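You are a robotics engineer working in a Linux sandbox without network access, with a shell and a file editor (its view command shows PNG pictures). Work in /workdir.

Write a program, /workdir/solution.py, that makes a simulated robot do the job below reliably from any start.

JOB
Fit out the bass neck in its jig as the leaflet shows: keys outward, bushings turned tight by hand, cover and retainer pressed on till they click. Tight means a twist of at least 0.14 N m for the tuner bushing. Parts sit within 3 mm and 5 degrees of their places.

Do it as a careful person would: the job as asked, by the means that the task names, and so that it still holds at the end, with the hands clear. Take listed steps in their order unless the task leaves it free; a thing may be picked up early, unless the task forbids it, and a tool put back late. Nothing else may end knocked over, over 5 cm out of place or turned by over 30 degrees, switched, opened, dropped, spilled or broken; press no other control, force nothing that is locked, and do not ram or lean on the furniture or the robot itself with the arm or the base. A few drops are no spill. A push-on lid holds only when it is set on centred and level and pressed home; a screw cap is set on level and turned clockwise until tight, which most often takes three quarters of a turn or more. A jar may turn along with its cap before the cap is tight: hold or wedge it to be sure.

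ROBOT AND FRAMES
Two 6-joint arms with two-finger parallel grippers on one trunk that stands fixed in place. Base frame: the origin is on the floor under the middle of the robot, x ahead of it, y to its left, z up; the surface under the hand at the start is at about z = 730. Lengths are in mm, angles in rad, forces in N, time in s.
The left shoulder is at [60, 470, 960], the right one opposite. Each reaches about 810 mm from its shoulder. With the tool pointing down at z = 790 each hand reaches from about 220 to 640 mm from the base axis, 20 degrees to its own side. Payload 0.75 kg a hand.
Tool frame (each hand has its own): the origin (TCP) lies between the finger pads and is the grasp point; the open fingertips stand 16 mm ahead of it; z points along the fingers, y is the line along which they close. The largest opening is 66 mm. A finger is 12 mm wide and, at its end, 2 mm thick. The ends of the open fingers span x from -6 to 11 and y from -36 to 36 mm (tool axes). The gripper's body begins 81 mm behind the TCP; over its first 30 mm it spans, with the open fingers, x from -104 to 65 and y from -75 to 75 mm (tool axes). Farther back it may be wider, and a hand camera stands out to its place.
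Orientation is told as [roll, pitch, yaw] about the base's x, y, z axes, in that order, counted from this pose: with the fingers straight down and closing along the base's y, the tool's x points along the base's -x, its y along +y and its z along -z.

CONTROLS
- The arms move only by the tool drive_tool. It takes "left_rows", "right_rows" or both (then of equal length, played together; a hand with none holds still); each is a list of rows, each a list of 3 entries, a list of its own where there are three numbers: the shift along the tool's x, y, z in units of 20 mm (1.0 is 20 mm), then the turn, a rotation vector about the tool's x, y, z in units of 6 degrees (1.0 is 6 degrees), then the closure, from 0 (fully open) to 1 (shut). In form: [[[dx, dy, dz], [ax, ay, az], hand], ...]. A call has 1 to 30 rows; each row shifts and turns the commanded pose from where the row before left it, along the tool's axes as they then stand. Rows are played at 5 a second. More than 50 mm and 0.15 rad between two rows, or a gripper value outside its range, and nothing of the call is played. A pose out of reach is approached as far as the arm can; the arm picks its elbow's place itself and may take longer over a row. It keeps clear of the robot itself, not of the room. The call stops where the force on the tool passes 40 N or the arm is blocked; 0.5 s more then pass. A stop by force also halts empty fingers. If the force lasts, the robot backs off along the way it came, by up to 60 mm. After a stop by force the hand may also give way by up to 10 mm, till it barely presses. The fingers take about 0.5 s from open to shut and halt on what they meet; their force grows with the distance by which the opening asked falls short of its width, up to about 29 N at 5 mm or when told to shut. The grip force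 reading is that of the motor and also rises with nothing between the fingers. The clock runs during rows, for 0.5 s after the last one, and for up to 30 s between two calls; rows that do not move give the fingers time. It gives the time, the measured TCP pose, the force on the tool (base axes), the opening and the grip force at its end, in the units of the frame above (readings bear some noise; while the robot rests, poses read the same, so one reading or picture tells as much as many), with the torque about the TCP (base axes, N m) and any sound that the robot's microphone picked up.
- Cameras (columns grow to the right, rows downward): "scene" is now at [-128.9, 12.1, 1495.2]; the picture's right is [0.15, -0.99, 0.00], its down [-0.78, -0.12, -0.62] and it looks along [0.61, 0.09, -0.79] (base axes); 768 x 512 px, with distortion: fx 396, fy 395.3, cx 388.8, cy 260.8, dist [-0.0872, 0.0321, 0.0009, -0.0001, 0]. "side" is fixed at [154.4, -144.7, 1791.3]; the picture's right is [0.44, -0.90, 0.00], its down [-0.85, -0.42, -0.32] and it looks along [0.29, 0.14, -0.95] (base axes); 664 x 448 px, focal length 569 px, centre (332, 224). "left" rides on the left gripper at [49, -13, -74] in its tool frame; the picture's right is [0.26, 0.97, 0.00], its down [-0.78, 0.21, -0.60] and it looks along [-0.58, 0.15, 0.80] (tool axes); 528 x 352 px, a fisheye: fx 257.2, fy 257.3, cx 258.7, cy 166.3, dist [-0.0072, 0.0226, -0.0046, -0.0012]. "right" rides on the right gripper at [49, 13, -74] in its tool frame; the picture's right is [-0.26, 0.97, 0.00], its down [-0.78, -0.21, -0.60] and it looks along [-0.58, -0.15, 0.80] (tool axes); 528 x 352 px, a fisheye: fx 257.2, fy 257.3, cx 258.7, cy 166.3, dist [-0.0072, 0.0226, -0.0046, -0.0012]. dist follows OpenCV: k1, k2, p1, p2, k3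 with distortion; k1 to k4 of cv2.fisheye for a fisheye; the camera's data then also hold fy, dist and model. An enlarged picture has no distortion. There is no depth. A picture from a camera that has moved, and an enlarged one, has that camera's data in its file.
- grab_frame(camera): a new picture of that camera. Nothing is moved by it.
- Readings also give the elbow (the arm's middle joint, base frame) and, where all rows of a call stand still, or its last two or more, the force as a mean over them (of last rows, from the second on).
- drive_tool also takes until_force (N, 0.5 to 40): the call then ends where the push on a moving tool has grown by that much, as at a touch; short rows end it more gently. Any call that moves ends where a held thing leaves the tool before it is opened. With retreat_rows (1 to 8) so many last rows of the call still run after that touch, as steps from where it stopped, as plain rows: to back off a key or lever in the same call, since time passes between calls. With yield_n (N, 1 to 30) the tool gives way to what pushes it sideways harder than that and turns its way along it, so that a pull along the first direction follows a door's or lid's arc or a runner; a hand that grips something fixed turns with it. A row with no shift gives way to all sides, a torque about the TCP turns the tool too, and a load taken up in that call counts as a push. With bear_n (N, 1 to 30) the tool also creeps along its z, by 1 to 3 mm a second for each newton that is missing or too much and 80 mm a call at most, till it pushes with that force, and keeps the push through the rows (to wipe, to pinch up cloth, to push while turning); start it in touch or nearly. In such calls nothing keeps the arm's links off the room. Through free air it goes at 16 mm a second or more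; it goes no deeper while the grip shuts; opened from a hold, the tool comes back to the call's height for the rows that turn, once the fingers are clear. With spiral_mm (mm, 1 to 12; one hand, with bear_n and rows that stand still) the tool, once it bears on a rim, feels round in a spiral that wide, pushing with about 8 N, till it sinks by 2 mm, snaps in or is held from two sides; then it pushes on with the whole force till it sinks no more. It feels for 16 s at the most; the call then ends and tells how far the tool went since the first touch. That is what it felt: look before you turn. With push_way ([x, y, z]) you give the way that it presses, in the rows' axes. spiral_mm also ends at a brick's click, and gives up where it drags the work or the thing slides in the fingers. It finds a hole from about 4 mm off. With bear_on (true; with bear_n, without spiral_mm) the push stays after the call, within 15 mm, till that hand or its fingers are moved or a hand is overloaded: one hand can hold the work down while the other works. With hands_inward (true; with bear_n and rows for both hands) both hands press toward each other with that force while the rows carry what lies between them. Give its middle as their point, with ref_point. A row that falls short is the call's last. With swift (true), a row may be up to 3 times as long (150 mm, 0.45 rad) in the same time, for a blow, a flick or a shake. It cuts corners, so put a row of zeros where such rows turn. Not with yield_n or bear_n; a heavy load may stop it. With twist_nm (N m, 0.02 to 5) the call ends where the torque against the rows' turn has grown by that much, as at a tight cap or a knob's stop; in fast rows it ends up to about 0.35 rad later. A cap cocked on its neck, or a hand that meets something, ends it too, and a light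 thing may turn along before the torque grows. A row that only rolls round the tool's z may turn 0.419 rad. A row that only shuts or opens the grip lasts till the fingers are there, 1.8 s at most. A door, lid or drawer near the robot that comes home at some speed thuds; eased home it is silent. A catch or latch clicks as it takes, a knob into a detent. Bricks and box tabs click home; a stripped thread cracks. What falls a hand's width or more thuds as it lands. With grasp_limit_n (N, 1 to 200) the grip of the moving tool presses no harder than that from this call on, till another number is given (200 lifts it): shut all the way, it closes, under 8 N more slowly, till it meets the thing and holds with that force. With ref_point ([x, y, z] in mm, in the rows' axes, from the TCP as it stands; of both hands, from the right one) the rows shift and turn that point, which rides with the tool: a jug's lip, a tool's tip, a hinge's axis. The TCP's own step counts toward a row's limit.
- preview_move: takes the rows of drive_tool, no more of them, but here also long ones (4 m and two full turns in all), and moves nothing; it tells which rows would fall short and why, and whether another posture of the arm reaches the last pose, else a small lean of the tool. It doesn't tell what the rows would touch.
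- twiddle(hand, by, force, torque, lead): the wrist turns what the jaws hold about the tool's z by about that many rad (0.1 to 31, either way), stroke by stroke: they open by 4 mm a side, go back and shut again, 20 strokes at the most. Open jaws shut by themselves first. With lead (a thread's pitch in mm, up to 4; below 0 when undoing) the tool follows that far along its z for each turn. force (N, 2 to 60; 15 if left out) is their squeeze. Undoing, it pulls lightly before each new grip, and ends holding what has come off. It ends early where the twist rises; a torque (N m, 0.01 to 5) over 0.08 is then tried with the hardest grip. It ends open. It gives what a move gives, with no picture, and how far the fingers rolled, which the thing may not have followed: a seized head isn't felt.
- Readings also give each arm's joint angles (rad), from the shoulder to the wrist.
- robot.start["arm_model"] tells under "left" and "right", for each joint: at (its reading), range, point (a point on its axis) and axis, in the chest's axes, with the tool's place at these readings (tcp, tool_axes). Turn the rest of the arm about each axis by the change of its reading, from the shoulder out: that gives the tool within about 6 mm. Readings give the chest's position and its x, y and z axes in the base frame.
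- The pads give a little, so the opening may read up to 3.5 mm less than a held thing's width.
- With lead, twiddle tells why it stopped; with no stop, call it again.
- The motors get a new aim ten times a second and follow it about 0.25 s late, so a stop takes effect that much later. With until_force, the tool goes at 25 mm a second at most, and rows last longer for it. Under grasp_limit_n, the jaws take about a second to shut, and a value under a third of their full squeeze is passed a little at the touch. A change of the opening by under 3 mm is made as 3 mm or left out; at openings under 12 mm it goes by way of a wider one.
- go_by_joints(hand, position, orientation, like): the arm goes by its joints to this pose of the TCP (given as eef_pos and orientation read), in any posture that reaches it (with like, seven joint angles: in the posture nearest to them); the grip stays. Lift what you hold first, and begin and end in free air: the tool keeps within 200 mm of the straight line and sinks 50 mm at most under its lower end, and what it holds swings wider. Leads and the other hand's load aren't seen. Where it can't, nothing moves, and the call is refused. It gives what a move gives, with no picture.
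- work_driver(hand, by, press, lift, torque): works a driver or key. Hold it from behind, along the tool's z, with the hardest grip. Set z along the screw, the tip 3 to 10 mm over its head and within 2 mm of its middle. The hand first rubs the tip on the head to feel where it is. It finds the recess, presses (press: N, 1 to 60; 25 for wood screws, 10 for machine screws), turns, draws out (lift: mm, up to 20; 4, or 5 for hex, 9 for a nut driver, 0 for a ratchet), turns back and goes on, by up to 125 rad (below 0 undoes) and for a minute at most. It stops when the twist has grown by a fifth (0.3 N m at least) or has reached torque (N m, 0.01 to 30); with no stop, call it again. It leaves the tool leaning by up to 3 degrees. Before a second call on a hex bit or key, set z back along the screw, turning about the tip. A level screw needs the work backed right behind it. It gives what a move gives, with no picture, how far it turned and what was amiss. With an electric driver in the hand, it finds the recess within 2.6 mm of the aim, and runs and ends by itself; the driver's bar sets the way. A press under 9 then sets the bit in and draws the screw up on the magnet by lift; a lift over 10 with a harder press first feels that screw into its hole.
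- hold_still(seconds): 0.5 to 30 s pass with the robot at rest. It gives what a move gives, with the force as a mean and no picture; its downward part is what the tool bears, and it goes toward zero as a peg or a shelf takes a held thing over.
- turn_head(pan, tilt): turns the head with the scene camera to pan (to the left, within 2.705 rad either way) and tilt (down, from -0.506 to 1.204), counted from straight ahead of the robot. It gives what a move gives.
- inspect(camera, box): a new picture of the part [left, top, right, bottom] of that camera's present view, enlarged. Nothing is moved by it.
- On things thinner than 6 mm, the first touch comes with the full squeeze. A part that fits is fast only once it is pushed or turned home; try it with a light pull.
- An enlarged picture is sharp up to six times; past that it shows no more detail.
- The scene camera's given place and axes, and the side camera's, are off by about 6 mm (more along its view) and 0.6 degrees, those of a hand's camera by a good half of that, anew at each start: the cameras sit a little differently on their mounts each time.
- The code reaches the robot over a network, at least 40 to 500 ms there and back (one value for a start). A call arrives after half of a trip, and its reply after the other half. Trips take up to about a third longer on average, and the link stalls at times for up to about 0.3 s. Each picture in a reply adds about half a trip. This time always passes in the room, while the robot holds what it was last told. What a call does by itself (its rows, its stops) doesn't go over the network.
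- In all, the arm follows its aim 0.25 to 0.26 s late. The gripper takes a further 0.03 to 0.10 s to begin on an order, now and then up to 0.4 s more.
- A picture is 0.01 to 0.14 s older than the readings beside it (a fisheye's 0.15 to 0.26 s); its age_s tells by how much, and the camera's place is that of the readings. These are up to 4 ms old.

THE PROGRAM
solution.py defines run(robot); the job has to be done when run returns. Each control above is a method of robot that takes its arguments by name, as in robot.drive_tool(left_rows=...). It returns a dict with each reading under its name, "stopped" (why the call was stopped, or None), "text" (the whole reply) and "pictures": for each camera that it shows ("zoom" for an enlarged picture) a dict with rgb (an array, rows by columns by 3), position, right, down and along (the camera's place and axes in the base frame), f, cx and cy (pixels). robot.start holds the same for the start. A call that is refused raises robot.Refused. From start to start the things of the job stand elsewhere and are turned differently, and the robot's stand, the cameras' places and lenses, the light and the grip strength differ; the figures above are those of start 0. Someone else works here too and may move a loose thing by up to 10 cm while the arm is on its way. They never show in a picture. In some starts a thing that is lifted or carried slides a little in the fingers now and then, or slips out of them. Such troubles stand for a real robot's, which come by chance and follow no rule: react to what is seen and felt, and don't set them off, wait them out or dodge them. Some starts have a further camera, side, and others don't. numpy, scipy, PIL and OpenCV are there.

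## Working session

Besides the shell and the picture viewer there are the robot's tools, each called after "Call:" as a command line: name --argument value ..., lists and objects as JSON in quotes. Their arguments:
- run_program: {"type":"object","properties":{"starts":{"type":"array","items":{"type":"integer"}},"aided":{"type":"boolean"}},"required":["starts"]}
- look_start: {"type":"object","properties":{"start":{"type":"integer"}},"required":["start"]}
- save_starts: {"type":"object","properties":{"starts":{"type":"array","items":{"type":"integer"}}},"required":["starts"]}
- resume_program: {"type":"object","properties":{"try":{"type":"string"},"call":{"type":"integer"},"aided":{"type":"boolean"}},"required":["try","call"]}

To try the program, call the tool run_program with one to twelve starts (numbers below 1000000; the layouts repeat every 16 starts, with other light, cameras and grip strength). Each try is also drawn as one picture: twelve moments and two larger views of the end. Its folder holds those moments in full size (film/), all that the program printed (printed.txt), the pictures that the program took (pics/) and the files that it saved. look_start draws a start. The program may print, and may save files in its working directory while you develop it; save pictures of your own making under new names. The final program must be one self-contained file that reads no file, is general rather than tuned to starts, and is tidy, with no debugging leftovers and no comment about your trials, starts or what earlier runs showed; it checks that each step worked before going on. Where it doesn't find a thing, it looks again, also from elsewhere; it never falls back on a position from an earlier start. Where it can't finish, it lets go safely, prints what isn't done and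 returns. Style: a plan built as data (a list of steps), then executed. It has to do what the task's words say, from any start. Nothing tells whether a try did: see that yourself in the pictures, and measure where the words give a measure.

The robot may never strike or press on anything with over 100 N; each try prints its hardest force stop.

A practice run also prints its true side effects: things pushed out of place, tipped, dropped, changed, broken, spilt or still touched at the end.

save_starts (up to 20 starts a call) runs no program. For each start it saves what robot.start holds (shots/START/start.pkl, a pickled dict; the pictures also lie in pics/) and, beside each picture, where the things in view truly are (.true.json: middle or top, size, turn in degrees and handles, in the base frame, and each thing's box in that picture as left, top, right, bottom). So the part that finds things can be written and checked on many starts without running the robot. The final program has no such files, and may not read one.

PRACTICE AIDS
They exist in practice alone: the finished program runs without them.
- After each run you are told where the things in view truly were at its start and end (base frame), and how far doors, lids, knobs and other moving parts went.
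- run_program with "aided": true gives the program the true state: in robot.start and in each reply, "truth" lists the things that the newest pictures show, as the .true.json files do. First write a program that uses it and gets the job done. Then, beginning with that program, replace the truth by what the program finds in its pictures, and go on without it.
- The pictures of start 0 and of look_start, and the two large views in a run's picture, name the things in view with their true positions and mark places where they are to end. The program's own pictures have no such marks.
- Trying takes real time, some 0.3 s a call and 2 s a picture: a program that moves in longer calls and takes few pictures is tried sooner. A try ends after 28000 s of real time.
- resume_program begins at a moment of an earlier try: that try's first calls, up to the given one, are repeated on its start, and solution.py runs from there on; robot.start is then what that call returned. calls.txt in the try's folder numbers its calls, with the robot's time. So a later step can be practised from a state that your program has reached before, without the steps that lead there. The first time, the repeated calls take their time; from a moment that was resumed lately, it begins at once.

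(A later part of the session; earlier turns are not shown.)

```bash
cd /workdir; cat src/c_view.py src/e_parts.py
```

```text
# ------------------------------------------------------------------ pictures


class View:
    """A picture with its camera; T is the camera's pose (right, down, along)."""

    def __init__(self, picture):
        u, _, v = np.linalg.svd(np.array([picture["right"], picture["down"], picture["along"]]).T)
        self.T = pose(u @ v, picture["position"])
        self.f = np.array([picture["f"], picture.get("fy", picture["f"])])
        self.c = np.array([picture["cx"], picture["cy"]]) - 0.5
        self.model = picture.get("model")
        self.k = picture.get("dist")
        self.rgb = np.asarray(picture["rgb"])
        self.size = np.array(self.rgb.shape[1::-1])
        self.image = cv2.GaussianBlur(self.rgb.astype(np.float32), (0, 0), 0.7)
        self.blind = np.zeros(self.rgb.shape[:2], np.uint8)
        self.gate = np.ones(self.rgb.shape[:2], np.float32)

    @property
    def eye(self):
        return self.T[:3, 3]

    def pixels(self, local):
        k = self.k
        if self.model == "fisheye":
            r = np.hypot(local[..., 0], local[..., 1]) + 1e-9
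            t = np.minimum(np.arctan2(r, local[..., 2]), 1.5)
            s = t * t
            scale = t * (1 + s * (k[0] + s * (k[1] + s * (k[2] + s * k[3])))) / r
            return local[..., :2] * scale[..., None] * self.f + self.c
        u = local[..., :2] / np.maximum(local[..., 2:], 1e-3)
        if self.model == "radial":
            x, y = u[..., 0], u[..., 1]
            s = x * x + y * y
            scale = 1 + s * (k[0] + s * (k[1] + s * k[4]))
            u = np.stack([x * scale + 2 * k[2] * x * y + k[3] * (s + 2 * x * x),
                          y * scale + k[2] * (s + 2 * y * y) + 2 * k[3] * x * y], -1)
        return u * self.f + self.c

    def project(self, points):
        return self.pixels((np.asarray(points, float) - self.eye) @ self.T[:3, :3])

    def within(self, uv, border=3):
        """Which pixels lie in the picture and outside its blind parts."""
        ok = ((uv > border) & (uv < self.size - 1 - border)).all(-1)
        whole = np.where(ok[..., None], uv + 0.5, 0).astype(int)
        return ok & (self.blind[whole[..., 1], whole[..., 0]] == 0)

    def sample(self, uv, image=None):
        uv = np.asarray(uv, np.float32)
        flat = uv.reshape(-1, uv.shape[-2] if uv.ndim > 2 else 1, 2)
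        image = self.image if image is None else image
        parts = [cv2.remap(image, flat[k:k + 30000], None, cv2.INTER_LINEAR, borderMode=cv2.BORDER_REPLICATE)
                 for k in range(0, len(flat), 30000)]
        return np.concatenate(parts).reshape(uv.shape[:-1] + image.shape[2:])

    def blank(self, corners):
        """Make the picture blind where it shows the convex body with these corners."""
        local = apply(inv(self.T), corners)
        local[:, 2] = np.maximum(local[:, 2], 5)
        outline = cv2.convexHull(np.clip(self.pixels(local), -3000, 3000).astype(np.int32))
        cv2.fillConvexPoly(self.blind, outline, 1)
        cv2.polylines(self.blind, [outline], True, 1, 6)

    def edges(self, uv, normals, bright, reach, keep=4):
        """Offsets and strengths (0 to 1) of the best edges that cross each search line."""
        steps = np.arange(-reach - 2, reach + 3.0)
        line = uv[:, None] + steps[:, None] * normals[:, None]
        aside = 1.2 * normals[:, None, ::-1] * (1, -1)
        one, two = self.sample(line + aside), self.sample(line - aside)
        colour = (one + two + self.sample(line)) / 3
        across = np.linalg.norm(colour[:, 2:] - colour[:, :-2], axis=2) / 2
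        along = np.linalg.norm(one - two, axis=2)[:, 1:-1] / 2.4
        a, b, c = across[:, :-2], across[:, 1:-1], across[:, 2:]
        contrast = b / (2.0 + 0.04 * colour[:, 2:-2].mean(2))
        strength = contrast ** 2 / (1 + contrast ** 2) / (1 + (along[:, 1:-1] / (0.4 * b + 0.3)) ** 4)
        strength *= ((b >= a) & (b > c) & self.within(line[:, 2:-2], 1)) * self.sample(line[:, 2:-2], self.gate)
        strength *= (colour[:, 3:-1] - colour[:, 1:-3]).sum(2) * bright[:, None] >= 0
        offsets = steps[2:-2] + 0.5 * (a - c) / np.minimum(a - 2 * b + c, -1e-6)
        best = np.argsort(-strength, 1)[:, :keep]
        strength = np.take_along_axis(strength, best, 1)
        return np.where(strength > 0, np.take_along_axis(offsets, best, 1), 0), strength


class Trace:
    """The edge points of a shape at a pose that one view shows."""

    def __init__(self, view, shape, T, others=(), most=500):
        rows = shape.showing(apply(inv(T), view.eye))
        rows = rows[view.within(view.project(apply(T, rows[:, :3])))]
        for other, place in others:
            back = inv(place)
            rows = rows[~other.hides(apply(back @ T, rows[:, :3]), apply(back, view.eye))]
        stride = len(rows) // most + 1
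        rows = rows[::stride]
        self.view, self.points, self.bright = view, rows[:, :3], rows[:, 14]
        world = apply(T, self.points)
        self.uv = view.project(world)
        tangents = view.project(world + rows[:, 3:6] @ T[:3, :3].T * 0.1) - self.uv
        self.normals = unit(tangents)[:, ::-1] * (1, -1)
        self.span = np.linalg.norm(tangents, axis=1) * 10 * rows[:, 13] * stride
        slopes = np.stack([((view.project(world + 0.1 * e) - self.uv) * self.normals).sum(1) * 10
                           for e in np.eye(3)], 1)
        self.scale = np.linalg.norm(slopes, axis=1)
        self.jacobian = np.c_[slopes, np.cross(world - T[:3, 3], slopes)]
        self.offsets = self.strength = np.zeros((0, 1))

    def search(self, reach):
        if len(self.uv):
            self.offsets, self.strength = self.view.edges(self.uv, self.normals, self.bright, int(reach))
        return self

    def moved(self, T):
        return ((self.view.project(apply(T, self.points)) - self.uv) * self.normals).sum(1)

    def pull(self, moved, blur):
        """For each point: how far its edge lies, and how sure that match is."""
        misses = self.offsets - moved[:, None]
        weights = self.strength * np.exp(-0.5 * (misses / blur[:, None]) ** 2)
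        total = weights.sum(1)
        return (weights * misses).sum(1) / (total + 1e-9), total / (total + 0.15)

    def support(self):
        """Per point, how well an edge of the picture backs it up (0 to 1)."""
        self.search(3)
        slack = np.hypot(0.9, 0.25 * self.scale)
        return (self.strength * np.exp(-0.5 * (self.offsets / slack[:, None]) ** 2)).max(1)


class Fit:
    """A pose, what the edges alone tell about it, the share of them found and their length."""

    def __init__(self, T, information, score, span):
        self.T, self.information, self.score, self.span = T, information, score, span


def rate(view, shape, T, others=()):
    trace = Trace(view, shape, T, others)
    span = trace.span.sum()
    return (trace.support() @ trace.span / span if span else 0.0), span


def refine(view, shape, T, prior, cov, others=(), blurs=(4.0, 2.0, 1.0), noise=0.12):
    """Draw a shape from the pose T onto the picture's edges; prior and cov tell what is expected."""
    firmness, information = np.linalg.inv(cov), np.zeros((6, 6))
    for blur in blurs:
        trace = Trace(view, shape, T, others).search(2.5 * blur + 2)
        for _ in range(4 if len(trace.uv) else 0):
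            miss, sure = trace.pull(trace.moved(T), np.hypot(blur, 0.2 * trace.scale))
            weight = sure * trace.span / 12 / (0.15 * blur ** 2 + (noise * trace.scale) ** 2)
            information = trace.jacobian.T @ (trace.jacobian * weight[:, None])
            drive = firmness @ gap(T, prior) + trace.jacobian.T @ (weight * miss)
            T = nudged(T, 1.3 * np.linalg.solve(firmness + information, drive))
    return Fit(T, information, *rate(view, shape, T, others))


def match(view, shape, prior, cov, others=(), tries=24):
    """The best fit near the expected pose, from as many first guesses as its doubt calls for."""
    trace = Trace(view, shape, prior, others)
    if trace.span.sum() < 30:
        return Fit(prior, np.zeros((6, 6)), 0.0, 0.0)
    doubt = np.sqrt(np.average(((trace.jacobian @ cov) * trace.jacobian).sum(1), weights=trace.span))
    blurs = [b for b in (12.0, 8.0, 5.0, 3.0) if b < 1.5 * doubt][-4:] + [2.0, 1.0]
    guesses = np.random.default_rng(0).multivariate_normal(np.zeros(6), cov, int(np.clip(doubt - 2, 0, tries)))
    fits = [refine(view, shape, nudged(prior, guess), prior, 3 * cov, others, blurs)
            for guess in [np.zeros(6), *guesses]]
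    firmness = np.linalg.inv(cov)
    return max(fits, key=lambda fit: fit.score * min(1.0, 1.3 * fit.span / trace.span.sum())
               - 0.002 * gap(prior, fit.T) @ firmness @ gap(prior, fit.T))
# --------------------------------------------------------------------- parts
# The kit's frame has its origin on the mat under the middle of the neck as it is delivered,
# y along the neck toward its heel and x toward the jig.

TABLE_Z = -10.0
MAT = (-64.0, 457.0, -488.0, 348.0)
JIG_X, POCKET_Z, PLATE_Z, NECK_Z = 145.85, 12.0, 16.3, 27.0
HEAD_Z, SLOT_Z, BOARD_Z, NECK_BALANCE = 15.2, 21.7, 27.0, 22.0
FACE_Z = NECK_Z + HEAD_Z
HOLES = [(23.0, -200.3), (23.0, -252.3), (23.0, -304.3), (-23.0, -238.3), (-23.0, -290.3)]
NUT_Y, COVER_Y, RETAINER_XY = -123.0, -162.2, (-13.0, -200.3)
POST_TOP, WASHER_Z, TUBE_Z, HEX_Z, TAB_Z, PIN_Z = 51.5, 2.0, 10.5, 16.8, 6.5, 8.7
WASHER_PEGS = [(72.0, 6.0 + 56 * k) for k in range(5)]
BUSHING_PEGS = [(64.0, -392.2), (108.0, -448.2), (152.0, -392.2), (196.0, -448.2), (240.0, -392.2)]
NUT_TRAY, COVER_FRAME, RETAINER_BLOCK = (-8.0, -392.2), (-16.0, -448.2), (42.0, -448.2)
LEAFLET = np.vstack([ring(rectangle(266, 455, -436, -6), 0), ring(rectangle(418, 455, -436, -6), 268)])
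UNSEEN = (0, 0, 0)


def around(centre, half_x, half_y, radius=0.0):
    return rectangle(centre[0] - half_x, centre[0] + half_x, centre[1] - half_y, centre[1] + half_y, radius)


def hexagon(across):
    a = np.arange(6) * np.pi / 3
    return across / np.sqrt(3) * np.c_[np.cos(a), np.sin(a)]


def kit_shape():
    """The mat with its holders, the jig and the leaflet."""
    shape = Shape(2.5)
    shape.prism(rectangle(-120, 700, -1000, 900), TABLE_Z - 40, TABLE_Z, UNSEEN)
    shape.prism(rectangle(*MAT), TABLE_Z, 0, (0, 0, 0.3))
    shape.prism(rectangle(JIG_X - 37.6, JIG_X + 37.6, -188, 325, 6), 0, POCKET_Z, (0, 0, 0.4))
    shape.prism(rectangle(JIG_X - 45.9, JIG_X + 45.9, -330.2, -178.3, 6), 0, PLATE_Z, (0, 0, 1), 1)
    for x, y in HOLES:
        shape.mark(around((JIG_X + x, y - np.sign(x) * 2.5), 13.35, 15.85), PLATE_Z, bright=-1)
    shape.prism(rectangle(JIG_X - 32, JIG_X + 32, 270.3, 314.9), POCKET_Z, NECK_Z, (0.5, 0.5, 1))
    wall = np.array([[31.2, POCKET_Z], [38.1, POCKET_Z], [38.1, 40.4], [34.5, 40.4], [31.2, 36.4]])
    for s, ends in ((1, (312.2, 273.2)), (-1, (273.2, 312.2))):
        shape.loft(*[np.c_[JIG_X + s * wall[:, 0], np.full(5, y), wall[:, 1]] for y in ends])
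    shape.prism(around(NUT_TRAY, 28.4, 8.95, 2), 0, 4.4, (0, 0, 1), 1)
    shape.prism(around(COVER_FRAME, 7, 13.5, 1), 0, 9.3, UNSEEN)
    shape.prism(around(RETAINER_BLOCK, 6.95, 6.95, 2), 0, 9.3, (0, 0, 1), 1)
    for x, y in BUSHING_PEGS:
        shape.prism(circle(4.1, x, y, 12), 0, 7.9, (0, 0.5, 1), 1)
    for x, y in WASHER_PEGS:
        shape.prism(circle(7.2, x, y, 12), 0, 8, UNSEEN).prism(circle(5.05, x, y, 12), 8, 11.2, (0, 0, 1), 1)
    return shape.loft(*np.split(LEAFLET, 2), UNSEEN).done()


def neck_half_width(y):
    return 22.4 + 8.0 * (y + 119.9) / 449.2


def neck_shape():
    shape = Shape(2.5)
    tip = rounded([[-41.7, -310.5], [41.7, -331], [41.7, -179], [-41.7, -205.3]], 6)[:10]
    outline = np.vstack([tip, [[41.7, -179], [22.6, -145.3], [-22.6, -145.3], [-41.7, -205.3]]])
    shape.prism(outline, 0, HEAD_Z, (0, 0, 1))
    for x, y in HOLES:
        shape.mark(circle(7.33, x, y), HEAD_Z, bright=-1)
    shape.mark(circle(2.3, *RETAINER_XY, 12), HEAD_Z, bright=-1).mark(around((0, COVER_Y), 3.8, 9.35), HEAD_Z, bright=-1)
    shape.loft(ring(rectangle(-22.6, 22.6, -145.3, -126.1), HEAD_Z), ring(rectangle(-22.5, 22.5, -129, -126.1), 25), UNSEEN)
    shape.prism(rectangle(-22.5, 22.5, -145.3, -119.9), 0, HEAD_Z, UNSEEN)
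    shape.prism(rectangle(-22.5, 22.5, -126.1, -119.9), HEAD_Z, SLOT_Z, UNSEEN)
    shape.prism(np.array([[-22.3, -119.9], [22.3, -119.9], [30.3, 329.3], [-30.3, 329.3]]), 0, BOARD_Z, (0, 0, 0.4))
    for y in -120.1 + 635.4 * (1 - 2 ** (-np.arange(1, 22) / 12)):
        w = neck_half_width(y) - 1.5
        for s in (1, -1):
            shape.line((-w, y + 1.05 * s, BOARD_Z + 0.7), (w, y + 1.05 * s, BOARD_Z + 0.7), Z, Z, weight=0.4, bright=-s)
    return shape.done()


def tuner_shape():
    """Its origin is under the post; the key points along x."""
    def shaft(radius, x0, x1):
        return [np.c_[np.full(12, x), circle(radius, -11.4, 9, 12)] for x in (x0, x1)]

    key = np.array([[31.8, -6.6], [47, -15.1], [55.5, -12.1], [55.5, 12.1], [47, 15.1], [31.8, 6.6]]) - (0, 11.4)
    shape = Shape(1.5)
    shape.prism(circle(12.9, n=32), 0, 15, (0.3, 0.3, 1)).prism(rectangle(-12.8, 12.8, -17.9, -5.2, 2.5), 0, 15, (0.3, 0.3, 1))
    shape.prism(circle(6.8), 15, 18.7, (0.3, 0, 0.5)).prism(circle(4.6), 18.7, 40, (0, 1, 0))
    shape.prism(circle(3.6), 40, 47, UNSEEN).prism(circle(4.7), 47, 50.5, (0, 1, 0.5))
    shape.loft(ring(circle(4.7), 50.5), ring(circle(3.6), POST_TOP), (0, 0, 1))
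    shape.loft(*shaft(4.2, 12, 16.7), (0, 0.5, 0.3)).loft(*shaft(2.5, 16.7, 33), (0, 0.5, 0))
    return shape.prism(rounded(key, 3), 6.5, 11.4, (0.2, 0, 1)).done()


def washer_shape():
    shape = Shape(1.0).prism(circle(10.75, n=32), 0, 1.5, (0.3, 0, 0.5))
    shape.loft(ring(circle(10.75, n=32), 1.5), ring(circle(10.25, n=32), WASHER_Z), (0, 0, 1))
    return shape.mark(circle(6.3), WASHER_Z).done()


def bushing_shape():
    shape = Shape(1.0).prism(circle(5.9), 0, TUBE_Z, (0.5, 0.5, 0)).prism(hexagon(18.9), TUBE_Z, HEX_Z, (0.5, 0.3, 1))
    shape.prism(circle(9.3), HEX_Z, 17.4, (0, 0, 1))
    return shape.mark(circle(5.0), 17.4).mark(circle(5.0), 0, face=-Z).done()


def nut_shape():
    shape = Shape(1.0).prism(around((0, 0), 22.5, 2.5), 0, 9, (0.5, 0.5, 1))
    for x, side in itertools.product(np.arange(-2, 3) * 9.0, (1, -1)):
        shape.line((x + 0.7 * side, -2.5, 9), (x + 0.7 * side, 2.5, 9), Z, Z)
    return shape.done()


def cover_shape():
    """Its wide end points along y."""
    def outline(less):
        narrow, wide, half = 5.85 - less, 10.8 - less, 15.4 - less
        return rounded([[-narrow, -half], [narrow, -half], [wide, half], [-wide, half]], 2.5 - less)

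    shape = Shape(1.0).prism(around((0, 0), 2.8, 8.4), 0, TAB_Z, (0.5, 0.5, 0))
    shape.prism(outline(0), TAB_Z, 9.7, (1, 0, 0.3))
    return shape.loft(ring(outline(0), 9.7), ring(outline(0.6), 10.3), (0, 0, 0.7)).done()


def retainer_shape():
    shape = Shape(1.0).prism(circle(2.0, n=12), 0, PIN_Z, (0.5, 1, 0)).prism(circle(4.6, n=16), PIN_Z, 11.4, (0.7, 0.5, 0))
    shape.prism(circle(8.0), 11.4, 17.2, (1, 1, 0.5))
    return shape.loft(ring(circle(8.0), 17.2), ring(circle(7.0), 18.4), (0, 0, 1)).done()


def finger_shape(side):
    """One finger in the tool's frame, with the hand shut."""
    def section(x0, x1, y0, y1, z):
        return ring(rectangle(x0, x1, *sorted((side * y0, side * y1))), z)

    shape = Shape(1.5).loft(section(-21.7, 19.3, 5.5, 27, -40), section(-1.5, 8.9, 0, 0.7, 16), (0, 1, 1))
    return shape.loft(section(-29, 27, 7, 30, -81), section(-29, 27, 5.5, 27, -40), UNSEEN).done()


def palm_shape():
    """The gripper's body and its camera in the tool's frame, with some room round them."""
    shape = Shape(12).prism(rectangle(-108, 69, -79, 79), -200, -77)
    return shape.prism(rectangle(30, 72, -36, 36), -77, -63).done()


SHAPES = {"kit": kit_shape(), "neck": neck_shape(), "tuner": tuner_shape(), "washer": washer_shape(),
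          "bushing": bushing_shape(), "nut": nut_shape(), "cover": cover_shape(), "retainer": retainer_shape(),
          "finger": finger_shape(1), "thumb": finger_shape(-1), "palm": palm_shape()}
```

```bash
cd /workdir; cat src/f_belief.py src/g_arm.py
```

```text
# -------------------------------------------------------------------- belief


class Belief:
    """Poses and errors, six numbers each, that are estimated together by a Kalman filter."""

    def __init__(self):
        self.values, self.slots, self.cov = {}, {}, np.zeros((0, 0))

    def __getitem__(self, key):
        return self.values[key]

    def set(self, key, value, cov):
        if key not in self.slots:
            self.slots[key] = slice(len(self.cov), len(self.cov) + 6)
            self.cov = np.pad(self.cov, (0, 6))
        self.values[key] = np.array(value, float)
        self.fade(key, 0.0, cov)

    def forget(self, key):
        gone = np.r_[self.slots.pop(key)]
        del self.values[key]
        self.cov = np.delete(np.delete(self.cov, gone, 0), gone, 1)
        self.slots = {key: slice(6 * k, 6 * k + 6) for k, key in enumerate(self.slots)}

    def fade(self, key, kept, cov):
        """Keep only a share of what is known about an entry, and add new doubt."""
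        slot = self.slots[key]
        self.cov[slot] *= kept
        self.cov[:, slot] *= kept
        self.cov[slot, slot] += cov

    def matrix(self, slopes):
        H = np.zeros((6, len(self.cov)))
        for key, slope in slopes.items():
            H[:, self.slots[key]] = slope
        return H

    def doubt(self, slopes):
        """The covariance of a twist that depends on the entries by these slopes."""
        H = self.matrix(slopes)
        return H @ self.cov @ H.T

    def learn(self, slopes, information, drive):
        H = self.matrix(slopes)
        gain = self.cov @ H.T @ np.linalg.inv(np.eye(6) + information @ H @ self.cov @ H.T)
        change = gain @ drive
        self.cov = self.cov - gain @ information @ H @ self.cov
        self.cov = (self.cov + self.cov.T) / 2
        for key, slot in self.slots.items():
            value = self.values[key]
            self.values[key] = nudged(value, change[slot]) if value.ndim == 2 else value + change[slot]
# ---------------------------------------------------------------------- arms

STIFFNESS = np.array([205.0, 205.0, 205.0, 150.0, 150.0, 150.0]) * 1000
OPENING, REACH = 66.0, 597.0
LOCAL_DOUBT = spread(0.25, 0.25, 0.08, 0.08)


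class Trouble(Exception):
    """A step did not go as planned; lost is a part that is not where it was thought to be."""

    def __init__(self, message, lost=None):
        super().__init__(message)
        self.lost = lost


def droop(hand, q):
    """How far the aim has to lead each joint to hold it, and how much more to move it."""
    T, axes, origins = chain(hand, q)
    weight = np.zeros(6)
    for mass, centre, n in ((0.8, origins[1:3].mean(0), 2), (0.9, origins[2:4].mean(0), 3),
                            (0.9, apply(T, (-8, 0, -115)), 6)):
        weight[:n] += (np.cross(centre - origins[:n], (0, 0, -9.81e-3 * mass)) * axes[:n]).sum(1)
    sag = np.array([0, -3, 0, 0, 0, 0]) - np.array([0, 2.65, 1.5, 6, 6, 0]) * weight
    friction = np.array([2.2, 10 + 1.2 * abs(weight[1]), 4.5, 2.5, 2.5, 2.5])
    return sag / 1000, friction / 1000


class Arm:
    """One arm. Poses are true ones in the kit's frame; aim is the robot's commanded pose."""

    def __init__(self, robot, hand, belief):
        self.robot, self.hand, self.belief = robot, hand, belief
        self.aim = tool_reading(robot.start, hand)
        self.q = joints_for(hand, self.aim)[0]
        self.trim = np.zeros(6)
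        self.load = np.zeros(6)
        self.closure = self.phase = 0.0
        self.held, self.clicks = None, 0
        self.parked = self.synced = False
        self.start_over(np.eye(4))
        self.read(robot.start)

    def read(self, reply):
        before, self.reply = self.q, reply
        self.q = joints_for(self.hand, tool_reading(reply, self.hand))[0]
        self.width = reply[self.hand + "_gripper_width"]
        self.force = np.array(reply.get(self.hand + "_mean force", reply[self.hand + "_ft_force"]))
        self.moment = np.array(reply[self.hand + "_moment"])
        for sound in re.findall(r"snap|click|pop", "".join(re.findall("heard.*", reply.get("text", "")))):
            self.clicks += -1 if sound == "pop" else 1
        kept = np.exp(-length(self.q - before) / 0.8)
        self.trim *= kept
        self.belief.values[self.hand, "local"] *= kept
        self.belief.fade((self.hand, "local"), kept, (1 - kept ** 2) * LOCAL_DOUBT)

    def start_over(self, base):
        """Take a rough pose of the robot's base; it and the arm's errors are yet to be learnt."""
        hand, A = self.hand, carry(apply(base, shoulder(self.hand)), base[:3, 3])
        self.belief.set((hand, "base"), base, A @ spread(9, 8, 0.15, 0.7) @ A.T)
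        self.belief.set((hand, "joints"), np.zeros(6), np.diag([0.018, 0.008, 0.008, 0.055, 0.05, 0.05]) ** 2)
        self.belief.set((hand, "mount"), mount(hand), spread(3.5, 3.5, 0.45, 0.45))
        self.belief.set((hand, "local"), np.zeros(6), LOCAL_DOUBT)
        self.oriented = False

    @property
    def base(self):
        return self.belief[self.hand, "base"]

    def heading(self, point):
        out = point - apply(self.base, shoulder(self.hand))
        return np.arctan2(out[1], out[0])

    def place_of(self, q):
        T = self.base @ chain(self.hand, q + self.belief[self.hand, "joints"])[0]
        return nudged(T, self.belief[self.hand, "local"])

    @property
    def tool(self):
        return self.place_of(self.q)

    def joints(self, T):
        """The joint readings at which the tool is truly at T."""
        q, stretch = joints_for(self.hand, inv(self.base) @ nudged(T, -self.belief[self.hand, "local"]))
        if stretch > REACH + 8:
            raise Trouble("a place is out of reach")
        return q - self.belief[self.hand, "joints"]

    def strain(self, T):
        """How awkward these tool poses are for the arm: 0 for easy, inf for out of reach."""
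        T = inv(self.base) @ T
        q, stretch = joints_for(self.hand, T)
        q, room = q - self.belief[self.hand, "joints"], elbow_room(self.hand, T)
        slack = np.minimum(q - JOINT_LOW, JOINT_HIGH - q).min(-1)
        cost = (np.maximum(0, 0.25 / (1 - (stretch / 606) ** 2) - 0.55) + (np.maximum(0, 0.35 - slack) / 0.35) ** 2
                + (np.maximum(0, 45 - room) / 25) ** 2 + 0.05 * q[..., 3] ** 2 + 0.03 * q[..., 5] ** 2)
        return np.where((stretch < REACH - 2) & (slack > 0) & (room > 15), cost, np.inf)

    def slopes(self, point):
        """How the tool's twist about a point depends on the entries of the belief."""
        base, hand = self.base, self.hand
        by_joints = jacobian(hand, self.q + self.belief[hand, "joints"], apply(inv(base), point))
        return {(hand, "base"): carry(base[:3, 3], point), (hand, "joints"): both(base[:3, :3]) @ by_joints,
                (hand, "local"): carry(self.tool[:3, 3], point)}

    def lead(self, q, way, wrench=0.0):
        """The aim that takes the joints to q from the given sides, exerting a wrench at the tool."""
        sag, friction = droop(self.hand, q)
        J = both(self.base[:3, :3]) @ jacobian(self.hand, q, chain(self.hand, q)[0][:3, 3])
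        return chain(self.hand, q + sag + way * friction + self.trim + J.T @ (self.load + wrench) / STIFFNESS)[0]

    def rows_to(self, aims):
        rows = []
        for aim in aims:
            step = inv(self.aim) @ aim
            shift, turn = step[:3, 3], rotvec(step[:3, :3])
            n = int(max(length(shift) / 49, length(turn) / 0.148)) + 1
            rows += [[(rot(-turn * k / n) @ shift / n / 20).tolist(), (turn / n / (6 * DEG)).tolist(), self.closure]
                     for k in range(n)]
            self.aim = aim
        return rows

    def play(self, aims, **options):
        """Play the rows through these aims; True if a stop that was asked for ended them."""
        rows = self.rows_to(aims)
        for k in range(0, len(rows), 30):
            self.read(self.robot.drive_tool(**{self.hand + "_rows": rows[k:k + 30]}, **options))
            why = self.reply["stopped"] or next((key for key in self.reply if "out of reach" in key), None)
            if why:
                self.aim, self.synced = tool_reading(self.reply, self.hand), False
                if "asked" not in why:
                    raise Trouble(why)
                self.aim = shifted(chain(self.hand, self.q + droop(self.hand, self.q)[0])[0], -3 * Z)
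                return True
        return False

    def follow(self, path, wrench=0.0, width=None, **options):
        """Go through these joint angles, one a row, and ease the joints.
        With a width, the fingers are set to it first, and the wrench ends with the path."""
        ways = np.clip(np.diff([self.q, *path], axis=0) / 0.001, -1, 1)
        aims = [self.lead(q, way, wrench) for q, way in zip(path, ways)]
        if width is not None:
            self.closure, wrench = float(np.clip(1 - width / OPENING, 0, 1)), 0.0
            aims.insert(0, self.aim)
        return self.play(aims + [aims[-1], self.lead(path[-1], 0.0, wrench)], **options)

    def line(self, T, step, start=None):
        """The joint angles along a straight move, with so many millimetres to a row."""
        start = self.tool if start is None else start
        twist = gap(start, T)
        n = int(max(length(twist[:3]) / step, length(twist[3:]) / min(0.12, step / 150))) + 1
        return [self.joints(nudged(start, k / n * twist)) for k in range(1, n + 1)]

    def raised(self, T, height, pull=0.0):
        """The joint angles for T lifted by a height and drawn in by a pull, or more where the arm is too short."""
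        T = shifted(T, height * Z)
        out = apply(T, -HAND * Z) - apply(self.base, shoulder(self.hand))
        pull = max(pull, (length(out) - REACH + 10) * (height > 0))
        q = self.joints(shifted(T, -unit(out) * pull))
        return np.clip(q, JOINT_LOW, JOINT_HIGH) if height > 0 or pull else q

    def paced(self, corners, step):
        """Joint angles, one a row, along a way through these, with a gentle start and end."""
        dense = np.vstack([np.linspace(a, b, 8, endpoint=False) for a, b in zip(corners, corners[1:])] + [corners[-1]])
        poses = [chain(self.hand, q)[0] for q in dense]
        rows = np.cumsum([0] + [max(length(twist[:3]) / step, length(twist[3:]) / min(0.135, step / 200)) + 1e-6
                                for twist in map(gap, poses, poses[1:])])
        counts = np.arange(1, int(rows[-1]) + 4)
        marks = np.cumsum(np.minimum(2.6, np.minimum(counts, counts[::-1])))
        return np.array([np.interp(marks / marks[-1] * rows[-1], rows, angles) for angles in dense.T]).T

    def move(self, T, step=15.0, **options):
        """Go straight to T, aiming a little past it in height because the joints stop short."""
        past = np.clip((T[2, 3] - self.tool[2, 3]) / 8, -1.0, 1.0)
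        self.follow(self.line(shifted(T, past * Z), step), **options)

    def settle(self, T, tolerance=0.7, tries=5, point=(0, 0, 0)):
        """Get a point of the tool to its place at T, by short runs from above that unstick the joints."""
        q = self.joints(T)
        inward = unit((apply(self.base, shoulder(self.hand)) - T[:3, 3]) * (1, 1, 0))
        back = self.joints(shifted(T, 5 * inward + 4 * np.cross(Z, inward) + 8 * Z))
        for n in range(tries + 1):
            miss = apply(T, point) - apply(self.tool, point)
            if n == tries or (length(miss * (1, 1, 0.5)) < tolerance and length(gap(self.tool, T)[3:]) < 0.02):
                return length(miss[:2])
            self.follow([back + (q - back) * share for share in (0, 0.35, 0.7, 1)])
            self.trim += np.clip(q - self.q, -0.01, 0.01) / (n + 1.7)

    def stir(self, T, radius, wrench):
        """Spiral out from T and back in the level plane while exerting a wrench."""
        self.phase += 2.4
        shares = (0.4, 0.6, 0.8, 1, 1, 1, 0.8, 0.6, 0.4, 0.2, 0)
        self.follow([self.joints(shifted(T, radius * share * rz(self.phase + 1.3 * k) @ X))
                     for k, share in enumerate(shares)], wrench)

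    def wiggle(self, T, radius, wrench):
        """Go to and fro across T in the level plane, on ever new lines, while exerting a wrench."""
        self.phase += 0.7
        tips = [radius * rz(self.phase + 2.75 * k) @ X for k in range(7)] + [np.zeros(3)]
        self.follow([self.joints(shifted(T, tip)) for tip in np.repeat(tips, 2, 0)], wrench)

    def grip(self, width, force=200):
        """Open or close the fingers where the arm stands."""
        self.closure = float(np.clip(1 - width / OPENING, 0, 1))
        self.play([self.aim] * (3 if width else 5), grasp_limit_n=force)

    def jump(self, T):
        """Go by the joints to T, which also makes the commanded pose known exactly."""
        aim = self.lead(self.joints(T), 0.0)
        angles = Rotation.from_matrix(aim[:3, :3] @ DOWN).as_euler("xyz")
        self.read(self.robot.go_by_joints(hand=self.hand, position=aim[:3, 3].tolist(), orientation=angles.tolist()))
        self.aim, self.synced = aim, True
```

```bash
cd /workdir; cat src/h_cell.py src/i_plan.py
```

```text
# ------------------------------------------------------------ the workplace

PARKING = {"left": tool_at((300, 600, 950), 0.3), "right": tool_at((300, -640, 950), -0.3)}
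LANDMARKS = {"left": np.array([JIG_X - 60, 270, 20]), "right": np.array([JIG_X, -270, 16])}
# Ways to cross the table: at least so high, and drawn in so far toward the shoulder.
DETOURS = ((-50, 0), (70, 0), (100, 0), (100, 70), (140, 0), (140, 70), (140, 140), (200, 0), (200, 70), (200, 140), (280, 0), (280, 100))
ASTRAY = spread(2.2, 1.5, 0.2, 0.4)
STANCES = ((130, 0, 0), (100, 30, 10), (80, -60, 0), (70, -30, 40), (70, 60, 35), (70, 90, -10), (80, -90, 20))


def fingers_at(width):
    """Each finger's shape with its pose in the tool's frame."""
    return [(SHAPES["finger"], at(0, width / 2, 0)), (SHAPES["thumb"], at(0, -width / 2, 0))]


def hand_at(width):
    return fingers_at(width) + [(SHAPES["palm"], np.eye(4))]


def room_between(one, T, two, U, cap):
    """About how far apart two shapes are at these poses, if less than cap."""
    if length(apply(T, one.middle) - apply(U, two.middle)) > one.radius + two.radius + cap:
        return cap
    relative = inv(U) @ T
    cap = two.clearance(apply(relative, one.corners), cap).min()
    return one.clearance(apply(inv(relative), two.corners), cap).min()


class Thing:
    """Something whose pose the belief holds: in the kit's frame, or in that of the hand that has it."""

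    def __init__(self, kind, belief, T, cov):
        self.kind, self.shape, self.belief = kind, SHAPES[kind], belief
        self.fitted = self.sure = False
        self.put(T, cov)

    def put(self, T, cov, holder=None):
        self.holder = holder
        self.belief.set(self, T, cov)

    @property
    def T(self):
        return self.holder.tool @ self.belief[self] if self.holder else self.belief[self]

    @property
    def centre(self):
        return apply(self.T, self.shape.middle)


class Cell:
    """The robot with what it knows of the kit."""

    def __init__(self, robot):
        self.robot, self.belief = robot, Belief()
        self.arms = {hand: Arm(robot, hand, self.belief) for hand in SIDE}
        self.kit = Thing("kit", self.belief, np.eye(4), spread(0.03, 0.03, 0.01, 0.01))
        self.things, self.kit_place = [self.kit], None

    @property
    def clicks(self):
        """How many parts have been heard to click in, and not to pop out again."""
        return sum(arm.clicks for arm in self.arms.values())

    def parts(self, kind, fitted=False):
        return [thing for thing in self.things if thing.kind == kind and thing.fitted == fitted]

    def room(self, tool, width, own=None, carried=False, cap=25.0):
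        """How near a hand comes to anything but its own part, which it may be carrying."""
        movers = hand_at(width) + ([(own.shape, self.belief[own])] if carried else [])
        for thing in self.things:
            if thing is not own:
                T = thing.T
                for shape, place in movers:
                    cap = room_between(shape, tool @ place, thing.shape, T, cap)
        return cap

    def clearance(self, points, own, cap):
        """How far each of these points, which lie close together, is from all but one thing, if less than cap."""
        return np.min([thing.shape.clearance(apply(inv(thing.T), points), cap) for thing in self.things
                       if thing is not own and length(thing.centre - points[0]) < thing.shape.radius + 70], 0)

    def roomy(self, places, part):
        """The poses of those level places that have room for a part."""
        probes = np.vstack([ring(circle(r, n=16), h) for r in (1.0, 12.0, 24.0) for h in (8.0, 25.0)])
        return [at(*place) for place in places if self.clearance(probes + place, part, 8.0).min() > 6]

    def travel(self, arm, T, step=45.0):
        """Take a hand to T by the lowest way that is clear, after the other has made room."""
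        for other in self.arms.values():
            if other is not arm and not other.parked:
                self.park(other)
        self.cross(arm, T, step)
        arm.parked = False

    def park(self, arm):
        if self.kit_place is not None:
            self.cross(arm, arm.base @ PARKING[arm.hand])
        arm.jump(arm.base @ PARKING[arm.hand])
        arm.parked = True

    def park_both(self):
        for arm in self.arms.values():
            if not arm.parked:
                self.park(arm)

    def allow_drift(self, size):
        """The mat and what is fitted may have crept by about so many millimetres."""
        for arm in self.arms.values():
            self.belief.fade((arm.hand, "base"), 1.0, about(np.zeros(3), arm.base, np.array([1, 1, 0.1, 0, 0, 0.1]) * size))
        for thing in self.things:
            if thing.fitted:
                self.belief.fade(thing, 1.0, spread(0.15, 0.1, 0.02, 0.03))

    def cross(self, arm, T, step=45.0):
        def room(tool):
            return self.room(tool, arm.width, arm.held, bool(arm.held))

        ends = [arm.tool, T]
        least = [room(end) - 1.0 for end in ends]
        rises = [next((h for h in range(0, 60, 8) if room(shifted(end, h * Z)) > 14), 60) for end in ends]
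        near = length(gap(*ends) * (1, 1, 0, 100, 100, 100)) < 8
        best = (-np.inf, None)
        for level, pull in DETOURS:
            first, last = [arm.raised(end, max(rise * (not near), level - end[2, 3])) for end, rise in zip(ends, rises)]
            inner = [arm.raised(arm.place_of(first + share * (last - first)), 0.0, pull) for share in (0.25, 0.75) if pull]
            corners, spare = [arm.q, first, *inner, last, arm.joints(T)], np.inf
            for tool in map(arm.place_of, arm.paced(corners, 20.0)):
                need = min([20.0] + [start + 0.15 * length(tool[:3, 3] - end[:3, 3]) for start, end in zip(least, ends)])
                spare = min(spare, room(tool) - need, elbow_room(arm.hand, inv(arm.base) @ tool) - 12)
                if spare < best[0] + 0.5:
                    break
            else:
                best = (spare, corners)
            if spare >= 0:
                break
        arm.follow(arm.paced(best[1], step))
        if not arm.synced:
            arm.jump(T)

    def easiest(self, arms, poses_for, fits):
        """The arm and pose that cost least, of those that pass a test; poses_for gives an arm's poses and costs."""
        options = []
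        for arm in arms:
            poses, costs = poses_for(arm)
            options += [(cost, arm, T) for T, cost in zip(poses, costs + arm.strain(poses) + arm.parked) if cost < np.inf]
        for _, arm, T in sorted(options, key=lambda option: option[0]):
            if fits(T):
                return arm, T
        raise Trouble("a place is out of reach")

    def vantage(self, target, distance=60.0, swing=0.0, tilt=-10.0, arms=None, lowest=0.0):
        """An arm and a clear pose from which its camera looks at a point, if possible swung and tilted so."""
        def poses_for(arm):
            grid = np.array(list(itertools.product(range(-90, 91, 15), range(-30, 56, 5), (0, 30, 70))))
            poses = [tool_at(target, arm.heading(target) + a * DEG, b * DEG) @ at(20 + 0.4 * (distance + c), 0, -distance - c)
                     for a, b, c in grid]
            return np.array(poses), (((grid - (swing, tilt, 0)) / (30, 15, 25)) ** 2).sum(1)

        return self.easiest(arms or self.arms.values(), poses_for,
                            lambda T: self.room(shifted(T, -lowest * Z), OPENING) > 18)

    def hand_view(self, arm, target, size):
        """A picture from a hand's camera: so many pixels round a target, enlarged, or with no size, all."""
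        if size is None:
            reply = self.robot.grab_frame(camera=arm.hand)
        else:
            whole = View(self.robot.start["pictures"][arm.hand])
            whole.T = arm.tool @ self.belief[arm.hand, "mount"]
            middle = np.clip(whole.project(target), size / 2, whole.size - size / 2)
            box = np.r_[middle - size / 2, middle + size / 2].round().astype(int)
            reply = self.robot.inspect(camera=arm.hand, box=box.tolist())
        return self.placed(View(next(iter(reply["pictures"].values()))), arm)

    def placed(self, view, arm):
        nominal = chain(arm.hand, arm.q)[0] @ mount(arm.hand)
        view.arm, view.turn = arm, pose(nominal[:3, :3].T @ view.T[:3, :3])
        self.aim_view(view)
        return view

    def aim_view(self, view):
        """Give a hand's picture its best known pose and blank out the fingers."""
        arm = view.arm
        view.T = arm.tool @ self.belief[arm.hand, "mount"] @ view.turn
        view.blind[:] = 0
        for shape, place in fingers_at(arm.width):
            for _, _, corners in shape.solids:
                view.blank(apply(arm.tool @ place, corners))

    def seen_slopes(self, view, thing):
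        """How the place at which a view shows a thing depends on the entries of the belief."""
        arm, point = view.arm, thing.T[:3, 3]
        slopes = {thing: both(thing.holder.tool[:3, :3]) if thing.holder else np.eye(6),
                  (arm.hand, "mount"): -carry(view.eye, point) @ both(arm.tool[:3, :3])}
        for mover, sign in ((arm, -1), (thing.holder, 1)):
            for key, slope in (mover.slopes(point) if mover else {}).items():
                slopes[key] = slopes.get(key, 0) + sign * slope
        return slopes

    def measure(self, view, thing, least=0.4, slide=None, shape=None, slider=None):
        """Look for a thing where it is expected, and learn from it. If it fits badly there, look as far off
        as it, or another entry of the belief, may have slid."""
        slopes, prior, slider = self.seen_slopes(view, thing), thing.T, slider or thing
        cov = self.belief.doubt(slopes) + spread(0.03, 0.03, 0.01, 0.01)
        others = [(other.shape, other.T) for other in self.things if other is not thing]
        fit = match(view, shape or thing.shape, prior, cov, others)
        if slide is not None and fit.score < 0.85 and (slider is thing or fit.span > 350):
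            wider = cov + slopes[slider] @ slide @ slopes[slider].T
            other = match(view, thing.shape, prior, wider, others)
            if other.score > (max(least, fit.score + 0.07) if slider is thing else max(0.72, fit.score + 0.12)):
                fit, cov = other, wider
                self.belief.fade(slider, 1.0, slide)
        fit.found = fit.score > least and fit.span > 120
        if fit.found:
            ray, error = np.r_[fit.T[:3, 3] - view.eye, 0, 0, 0], 0.15 / thing.shape.radius
            trust = np.linalg.inv(np.eye(6) + fit.information @ (np.outer(ray, ray) + np.diag([0, 0, 0, 9, 9, 1])) * error ** 2)
            drive = (fit.information + np.linalg.inv(3 * cov)) @ gap(prior, fit.T)
            self.belief.learn(slopes, trust @ fit.information, trust @ drive)
            self.aim_view(view)
        return fit

    def bearings(self, arm, target, size=220, but=None):
        """Take a picture toward a point and learn from the fixed things in it where the hand is."""
        view = self.hand_view(arm, target, size)
        doubt = ASTRAY
        for thing in self.things:
            near = thing.kind == "tuner" and thing.fitted and length((thing.T[:3, 3] - target)[:2]) < 20
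            if (near or thing.kind in ("kit", "neck")) and thing is not but:
                fit = self.measure(view, thing, 0.55, None if near else doubt, slider=(arm.hand, "local"))
                doubt = None if fit.score > 0.75 and fit.span > 350 else doubt
        return view

    def look(self, arm, target, part, slide=None, size=220):
        """Whether a picture toward a point shows the part."""
        view = self.bearings(arm, target, size, part)
        return self.measure(view, part, 0.55 if part.kind == "neck" else 0.4, slide).found

    def face(self, target, *stance, arms=None):
        """Take a hand to a vantage on a point."""
        arm, T = self.vantage(target, *stance, arms=arms)
        arm.closure = 0.0
        self.travel(arm, T)
        return arm

    def visit(self, target, *stance, arms=None, size=220):
        return self.bearings(self.face(target, *stance, arms=arms), target, size)

    def measure_fingers(self, arm):
        """Learn from the open fingers how the camera sits on the hand."""
        shape = joined(fingers_at(arm.width))
        view = self.hand_view(arm, apply(arm.tool, (2, 0, 0)), 264)
        view.T, view.blind[:] = self.belief[arm.hand, "mount"] @ view.turn, 0
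        slopes = {(arm.hand, "mount"): -carry(view.eye, np.zeros(3))}
        cov = self.belief.doubt(slopes)
        fit = max((refine(view, shape, at(*shift), np.eye(4), cov, blurs=(8.0, 4.0, 2.0, 1.0))
                   for shift in itertools.product((-3.5, 0, 3.5), repeat=3)), key=lambda fit: fit.score)
        self.belief.learn(slopes, fit.information, (fit.information + np.linalg.inv(cov)) @ gap(np.eye(4), fit.T))

    def orient(self, arm):
        """Learn an arm's errors by looking at the jig and the neck from many sides."""
        scene = joined([(thing.shape, thing.T) for thing in self.things if thing.kind in ("kit", "neck")])
        target, found = LANDMARKS[arm.hand], []
        arm.start_over(inv(self.kit_place))
        arm.grip(OPENING)
        self.measure_fingers(arm)
        for stance in STANCES:
            self.face(target, *stance, arms=[arm])
            view = self.hand_view(arm, target, None if sum(found) < 2 else 340)
            found.append(self.measure(view, self.kit, 0.55, shape=scene).found)
            if found.count(False) > 2:
                raise Trouble(f"the {arm.hand} hand's camera does not make out the jig")
        arm.oriented = True
# ------------------------------------------------------------------ regrasping

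TIP = np.array([3.7, 0.0, 16.0])
TURNS = np.arange(24) * 15 * DEG


def across(turns):
    return [np.array([np.cos(a), np.sin(a), 0.0]) for a in turns]


class Pinch:
    """Two faces to hold a part by: their middle, the line across them, and how far the tips pass."""

    def __init__(self, point, axis, width, depth, cost=0.0, corner=False):
        self.point, self.axis, self.width = np.array(point, float), axis, width
        self.depth, self.cost, self.corner = depth, cost, corner

    def turned(self, S):
        return Pinch(apply(S, self.point), apply(S, self.axis), self.width, self.depth, self.cost, self.corner)

    def tools(self):
        """The tool poses, in the part's frame, that make this pinch."""
        first = unit(np.cross(self.axis, np.cross(self.axis, Z if abs(self.axis[2]) < 0.9 else X)))
        for angle in np.arange(72) * 5 * DEG:
            z = rot(angle * self.axis) @ first
            R = np.c_[np.cross(self.axis, z), self.axis, z]
            if self.corner:
                down = R.T @ Z * np.sign(z[2])
                contact = TIP + 4.6 * X * np.clip(down[0] / 0.2, -1, 1) - self.depth * down
            else:
                contact = TIP - self.depth * Z
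            yield pose(R, self.point - R @ contact)


def resting(shape, up):
    """The pose of a shape that rests on the plane z = 0 with this direction of its own upward."""
    up = unit(np.array(up, float))
    R = rot(unit(np.cross(up, Z) + 1e-9 * X) * angle_between(up, Z))
    return pose(R, -(R @ shape.middle) * (1, 1, 0) - Z * (shape.corners @ up).min())


class Kind:
    """How parts of one kind lie and can be held. Stands are the upward directions with which they can be
    set down, lies those in which they may be found. They look the same after 1/folds of a turn,
    and may be let fall by drop."""

    def __init__(self, name, count, stands, lies, pinches, folds=1, drop=0.0):
        self.shape, self.count, self.lies = SHAPES[name], count, lies
        self.pinches, self.folds, self.drop = pinches, folds, drop
        self.rests = [at(0, 0, 0, turn) @ resting(self.shape, up) for up in stands
                      for turn in (TURNS[:len(TURNS) // folds] if abs(up[2]) == 1 else TURNS)]

    def grips(self):
        """All tool poses round the part at which only the pads touch it, with their pinches."""
        grips = [(G, pinch) for pinch in self.pinches for G in pinch.tools()
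                 if all(room_between(shape, G @ place, self.shape, np.eye(4), 1.0) > 0
                        for shape, place in hand_at(pinch.width + 1.5 + 30 * abs(pinch.axis[2])))]
        turns = [at(0, 0, 0, 2 * np.pi * k / self.folds) for k in range(self.folds)]
        return (np.array([S @ G for S in turns for G, _ in grips]),
                [pinch.turned(S) for S in turns for _, pinch in grips])


KINDS = {
    "neck": Kind("neck", 1, [], [Z], [Pinch((0, NECK_BALANCE, 17), side * ry(roll * DEG) @ X, 50.8, 8, abs(roll) / 5)
                                      for side in (1, -1) for roll in (0, 4, 8, -4, -8)]),
    "tuner": Kind("tuner", 5, [Z], [Z, (0.11, 0.92, -0.37), (-0.21, -0.95, -0.22), (-0.2, -0.98, 0), (0.14, 0.99, 0),
                                    (0.99, 0, -0.11), (-0.61, 0, -0.79)],
                  [Pinch((0, 0, height), axis, 9.2, depth, cost) for axis in across(TURNS)
                   for height, depth, cost in ((33, 8, 0), (48, 4, 2))]),
    "washer": Kind("washer", 5, [Z], [Z],
                   [Pinch((0, 0, 1), Y, 21.5, 3.5, 0, True), Pinch((0, 0, 1), Y, 21.5, 0.8, 0.5, True)], 24, 3.5),
    "bushing": Kind("bushing", 5, [Z, Y], [Z, -Z, Y, (0, 0.95, 0.32)],
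                    [Pinch((0, 0, 13.6), Y, 18.9, 2.0, 0, True), Pinch((0, 0, 13.6), X, 21.5, 3.5, 1.0),
                     Pinch((0, 0, 4.5), X, 11.8, 3.0, 0.5)], 6),
    "nut": Kind("nut", 1, [Z, Y, -Y], [Z, -Z, Y, -Y],
                [Pinch((0, 0, 7), Y, 5, 1.5, 0, True), Pinch((0, 0, 5.5), X, 45.3, 2, 0.3, True)], 2, 1.0),
    "cover": Kind("cover", 1, [Z, X, -X], [Z, -Z, (0.83, 0.13, 0.54), (-0.83, 0.13, 0.54), (0.65, 0, 0.76), (-0.65, 0, 0.76),
                                           (0.99, 0.16, 0), (-0.99, 0.16, 0)],
                  [Pinch((0, 0, 8.4), side * axis, width, depth, cost, True) for side in (1, -1)
                   for axis, width, depth, cost in ((Y, 30.8, 2.2, 0), (Y, 30.8, 1.2, 0.7), (X, 18.3, 2.2, 1.5))], 1, 2.5),
    "retainer": Kind("retainer", 1, [Z, X], [Z, -Z, X, (0.88, 0, 0.47)], [Pinch((0, 0, 14.3), Y, 16, 3.0, 0, True)], 24, 1.0),
}
PALM_CORNERS = np.vstack([np.c_[corners, np.ones(8)] for _, _, corners in SHAPES["palm"].solids])


def tip_corners(width):
    return np.array([[x, y, TIP[2]] for x in (-1.5, 8.9) for y in (-width / 2, width / 2)])


class Carry:
    """One hand takes a part by a grip and sets it down at a pose."""

    def __init__(self, arm, grip, pinch, goal, final):
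        self.arm, self.grip, self.pinch, self.goal, self.final = arm, grip, pinch, goal, final


class Planner:
    """Finds the cheapest chain of carries that brings a part to one of its goals."""

    def __init__(self, cell, part):
        self.cell, self.part, self.kind = cell, part, KINDS[part.kind]
        self.grips, self.pinches = self.kind.grips
        self.arms = list(cell.arms.values())
        self.extra = np.array([pinch.cost for pinch in self.pinches])
        self.tips = np.array([apply(G, tip_corners(pinch.width)) for G, pinch in zip(self.grips, self.pinches)])

    def heights(self, points, floor):
        """How far points are above a level floor, or with none given, from whatever stands there."""
        if floor is not None:
            return points[..., 2] - floor
        return self.cell.clearance(points.reshape(-1, 3), self.part, 0.0).reshape(points.shape[:2])

    def costs(self, T, floor=None):
        """For each hand and grip, how awkward it is to take the part at T, and to leave it there."""
        slant = np.arccos(np.clip(-self.grips[:, :3, 2] @ T[2, :3], -1, 1))
        low = (T[2] @ self.grips @ PALM_CORNERS.T).min(1)
        upright = np.flatnonzero((slant < 62 * DEG) & (low > TABLE_Z))
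        costs = np.full((2, 2, len(self.grips)), np.inf, np.float32)
        if len(upright):
            tools, tips = T @ self.grips[upright], apply(T, self.tips[upright])
            plain = [1 + (slant[upright] / (40 * DEG)) ** 2 + arm.strain(tools) + self.extra[upright] for arm in self.arms]
            for table, rise in zip(costs, (0.0, self.kind.drop)):
                table[:, upright] = np.where(self.heights(tips + rise * Z, floor).min(1) > -0.3, plain, np.inf)
        return costs.reshape(2, -1)

    def crowding(self, T, index, drop):
        """The cost of what stands near a grip on the part at T."""
        index %= len(self.grips)
        tool, width = T @ self.grips[index], self.pinches[index].width
        if min(self.cell.room(shifted(tool, drop * Z), opening, self.part, cap=1.0) for opening in (width, width + 6)) < -0.4:
            return np.inf
        room = self.cell.room(shifted(tool, 8 * Z), width + 10, self.part, cap=7.0)
        return np.inf if room < 1 else (1 - room / 7) ** 2 * 2

    def spots(self):
        """Level places where the part may be set down on its way."""
        places = [(x, y, z) for x, z in ((JIG_X, POCKET_Z), (66, 0), (0, 0)) for y in range(-300, 101, 40) if z == 0 or y > -140]
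        return self.cell.roomy(places, self.part)

    def plan(self, goals):
        """The first carry of the best chain."""
        part, count = self.part, len(self.grips)
        places = [part.T, *goals]
        table = [self.costs(T) for T in places]
        cost, chain = self.search(places, np.array(table), len(goals), 1, 1)
        if cost > 7:
            for spot, rest in itertools.product(self.spots(), self.kind.rests):
                places.append(spot @ rest)
                table.append(self.costs(places[-1], spot[2, 3]))
            longer = self.search(places, np.array(table), len(goals), 2, 5)
            chain = longer[1] if longer[0] + 1 < cost else chain
        if chain is None:
            raise Trouble(f"no way is seen to carry the {part.kind}")
        (_, taken), (place, left) = chain[:2]
        grip = self.grips[taken % count]
        return Carry(self.arms[taken // count], grip, self.pinches[taken % count],
                     places[place] @ self.grips[left % count] @ inv(grip), place <= len(goals))

    def search(self, places, table, goals, fewest, most):
        """The cost and the (place, grip) pairs of the cheapest of the shortest chains of carries.
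        What stands around is checked as needed."""
        take, leave = table.transpose(1, 0, 2)
        alike, checked = np.arange(take.shape[1]).reshape(2, self.kind.folds, -1), set()
        for _ in range(400):
            to_go = [np.where((np.arange(len(places)) - 1) % len(places) < goals, 0, np.inf)]
            held = []
            while len(held) < fewest or to_go[-1][0] == np.inf:
                ends = np.flatnonzero(np.isfinite(to_go[-1]))
                if len(held) == most or not len(ends):
                    return np.inf, None
                best = (leave[ends] + to_go[-1][ends, None]).min(0)[alike].min(1, keepdims=True)
                held.append(np.broadcast_to(best, alike.shape).ravel())
                useful = np.flatnonzero(np.isfinite(held[-1]))
                to_go.append((take[:, useful] + held[-1][useful]).min(1, initial=np.inf))
            chain, place = [], 0
            for holding, rest in zip(held[::-1], to_go[-2::-1]):
                grip = np.argmin(take[place] + holding)
                hand, _, k = np.unravel_index(grip, alike.shape)
                same = alike[hand, :, k]
                end, fold = divmod(np.argmin(leave[:, same] + rest[:, None]), len(same))
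                chain += [(place, grip), (end, same[fold])]
                place = end
            fresh = {(k % 2, *pair) for k, pair in enumerate(chain)} - checked
            if not fresh:
                return to_go[-1][0], chain
            for leaving, place, grip in fresh:
                (take, leave)[leaving][place, grip] += self.crowding(places[place], grip, self.kind.drop * leaving)
            checked |= fresh
        return np.inf, None
```

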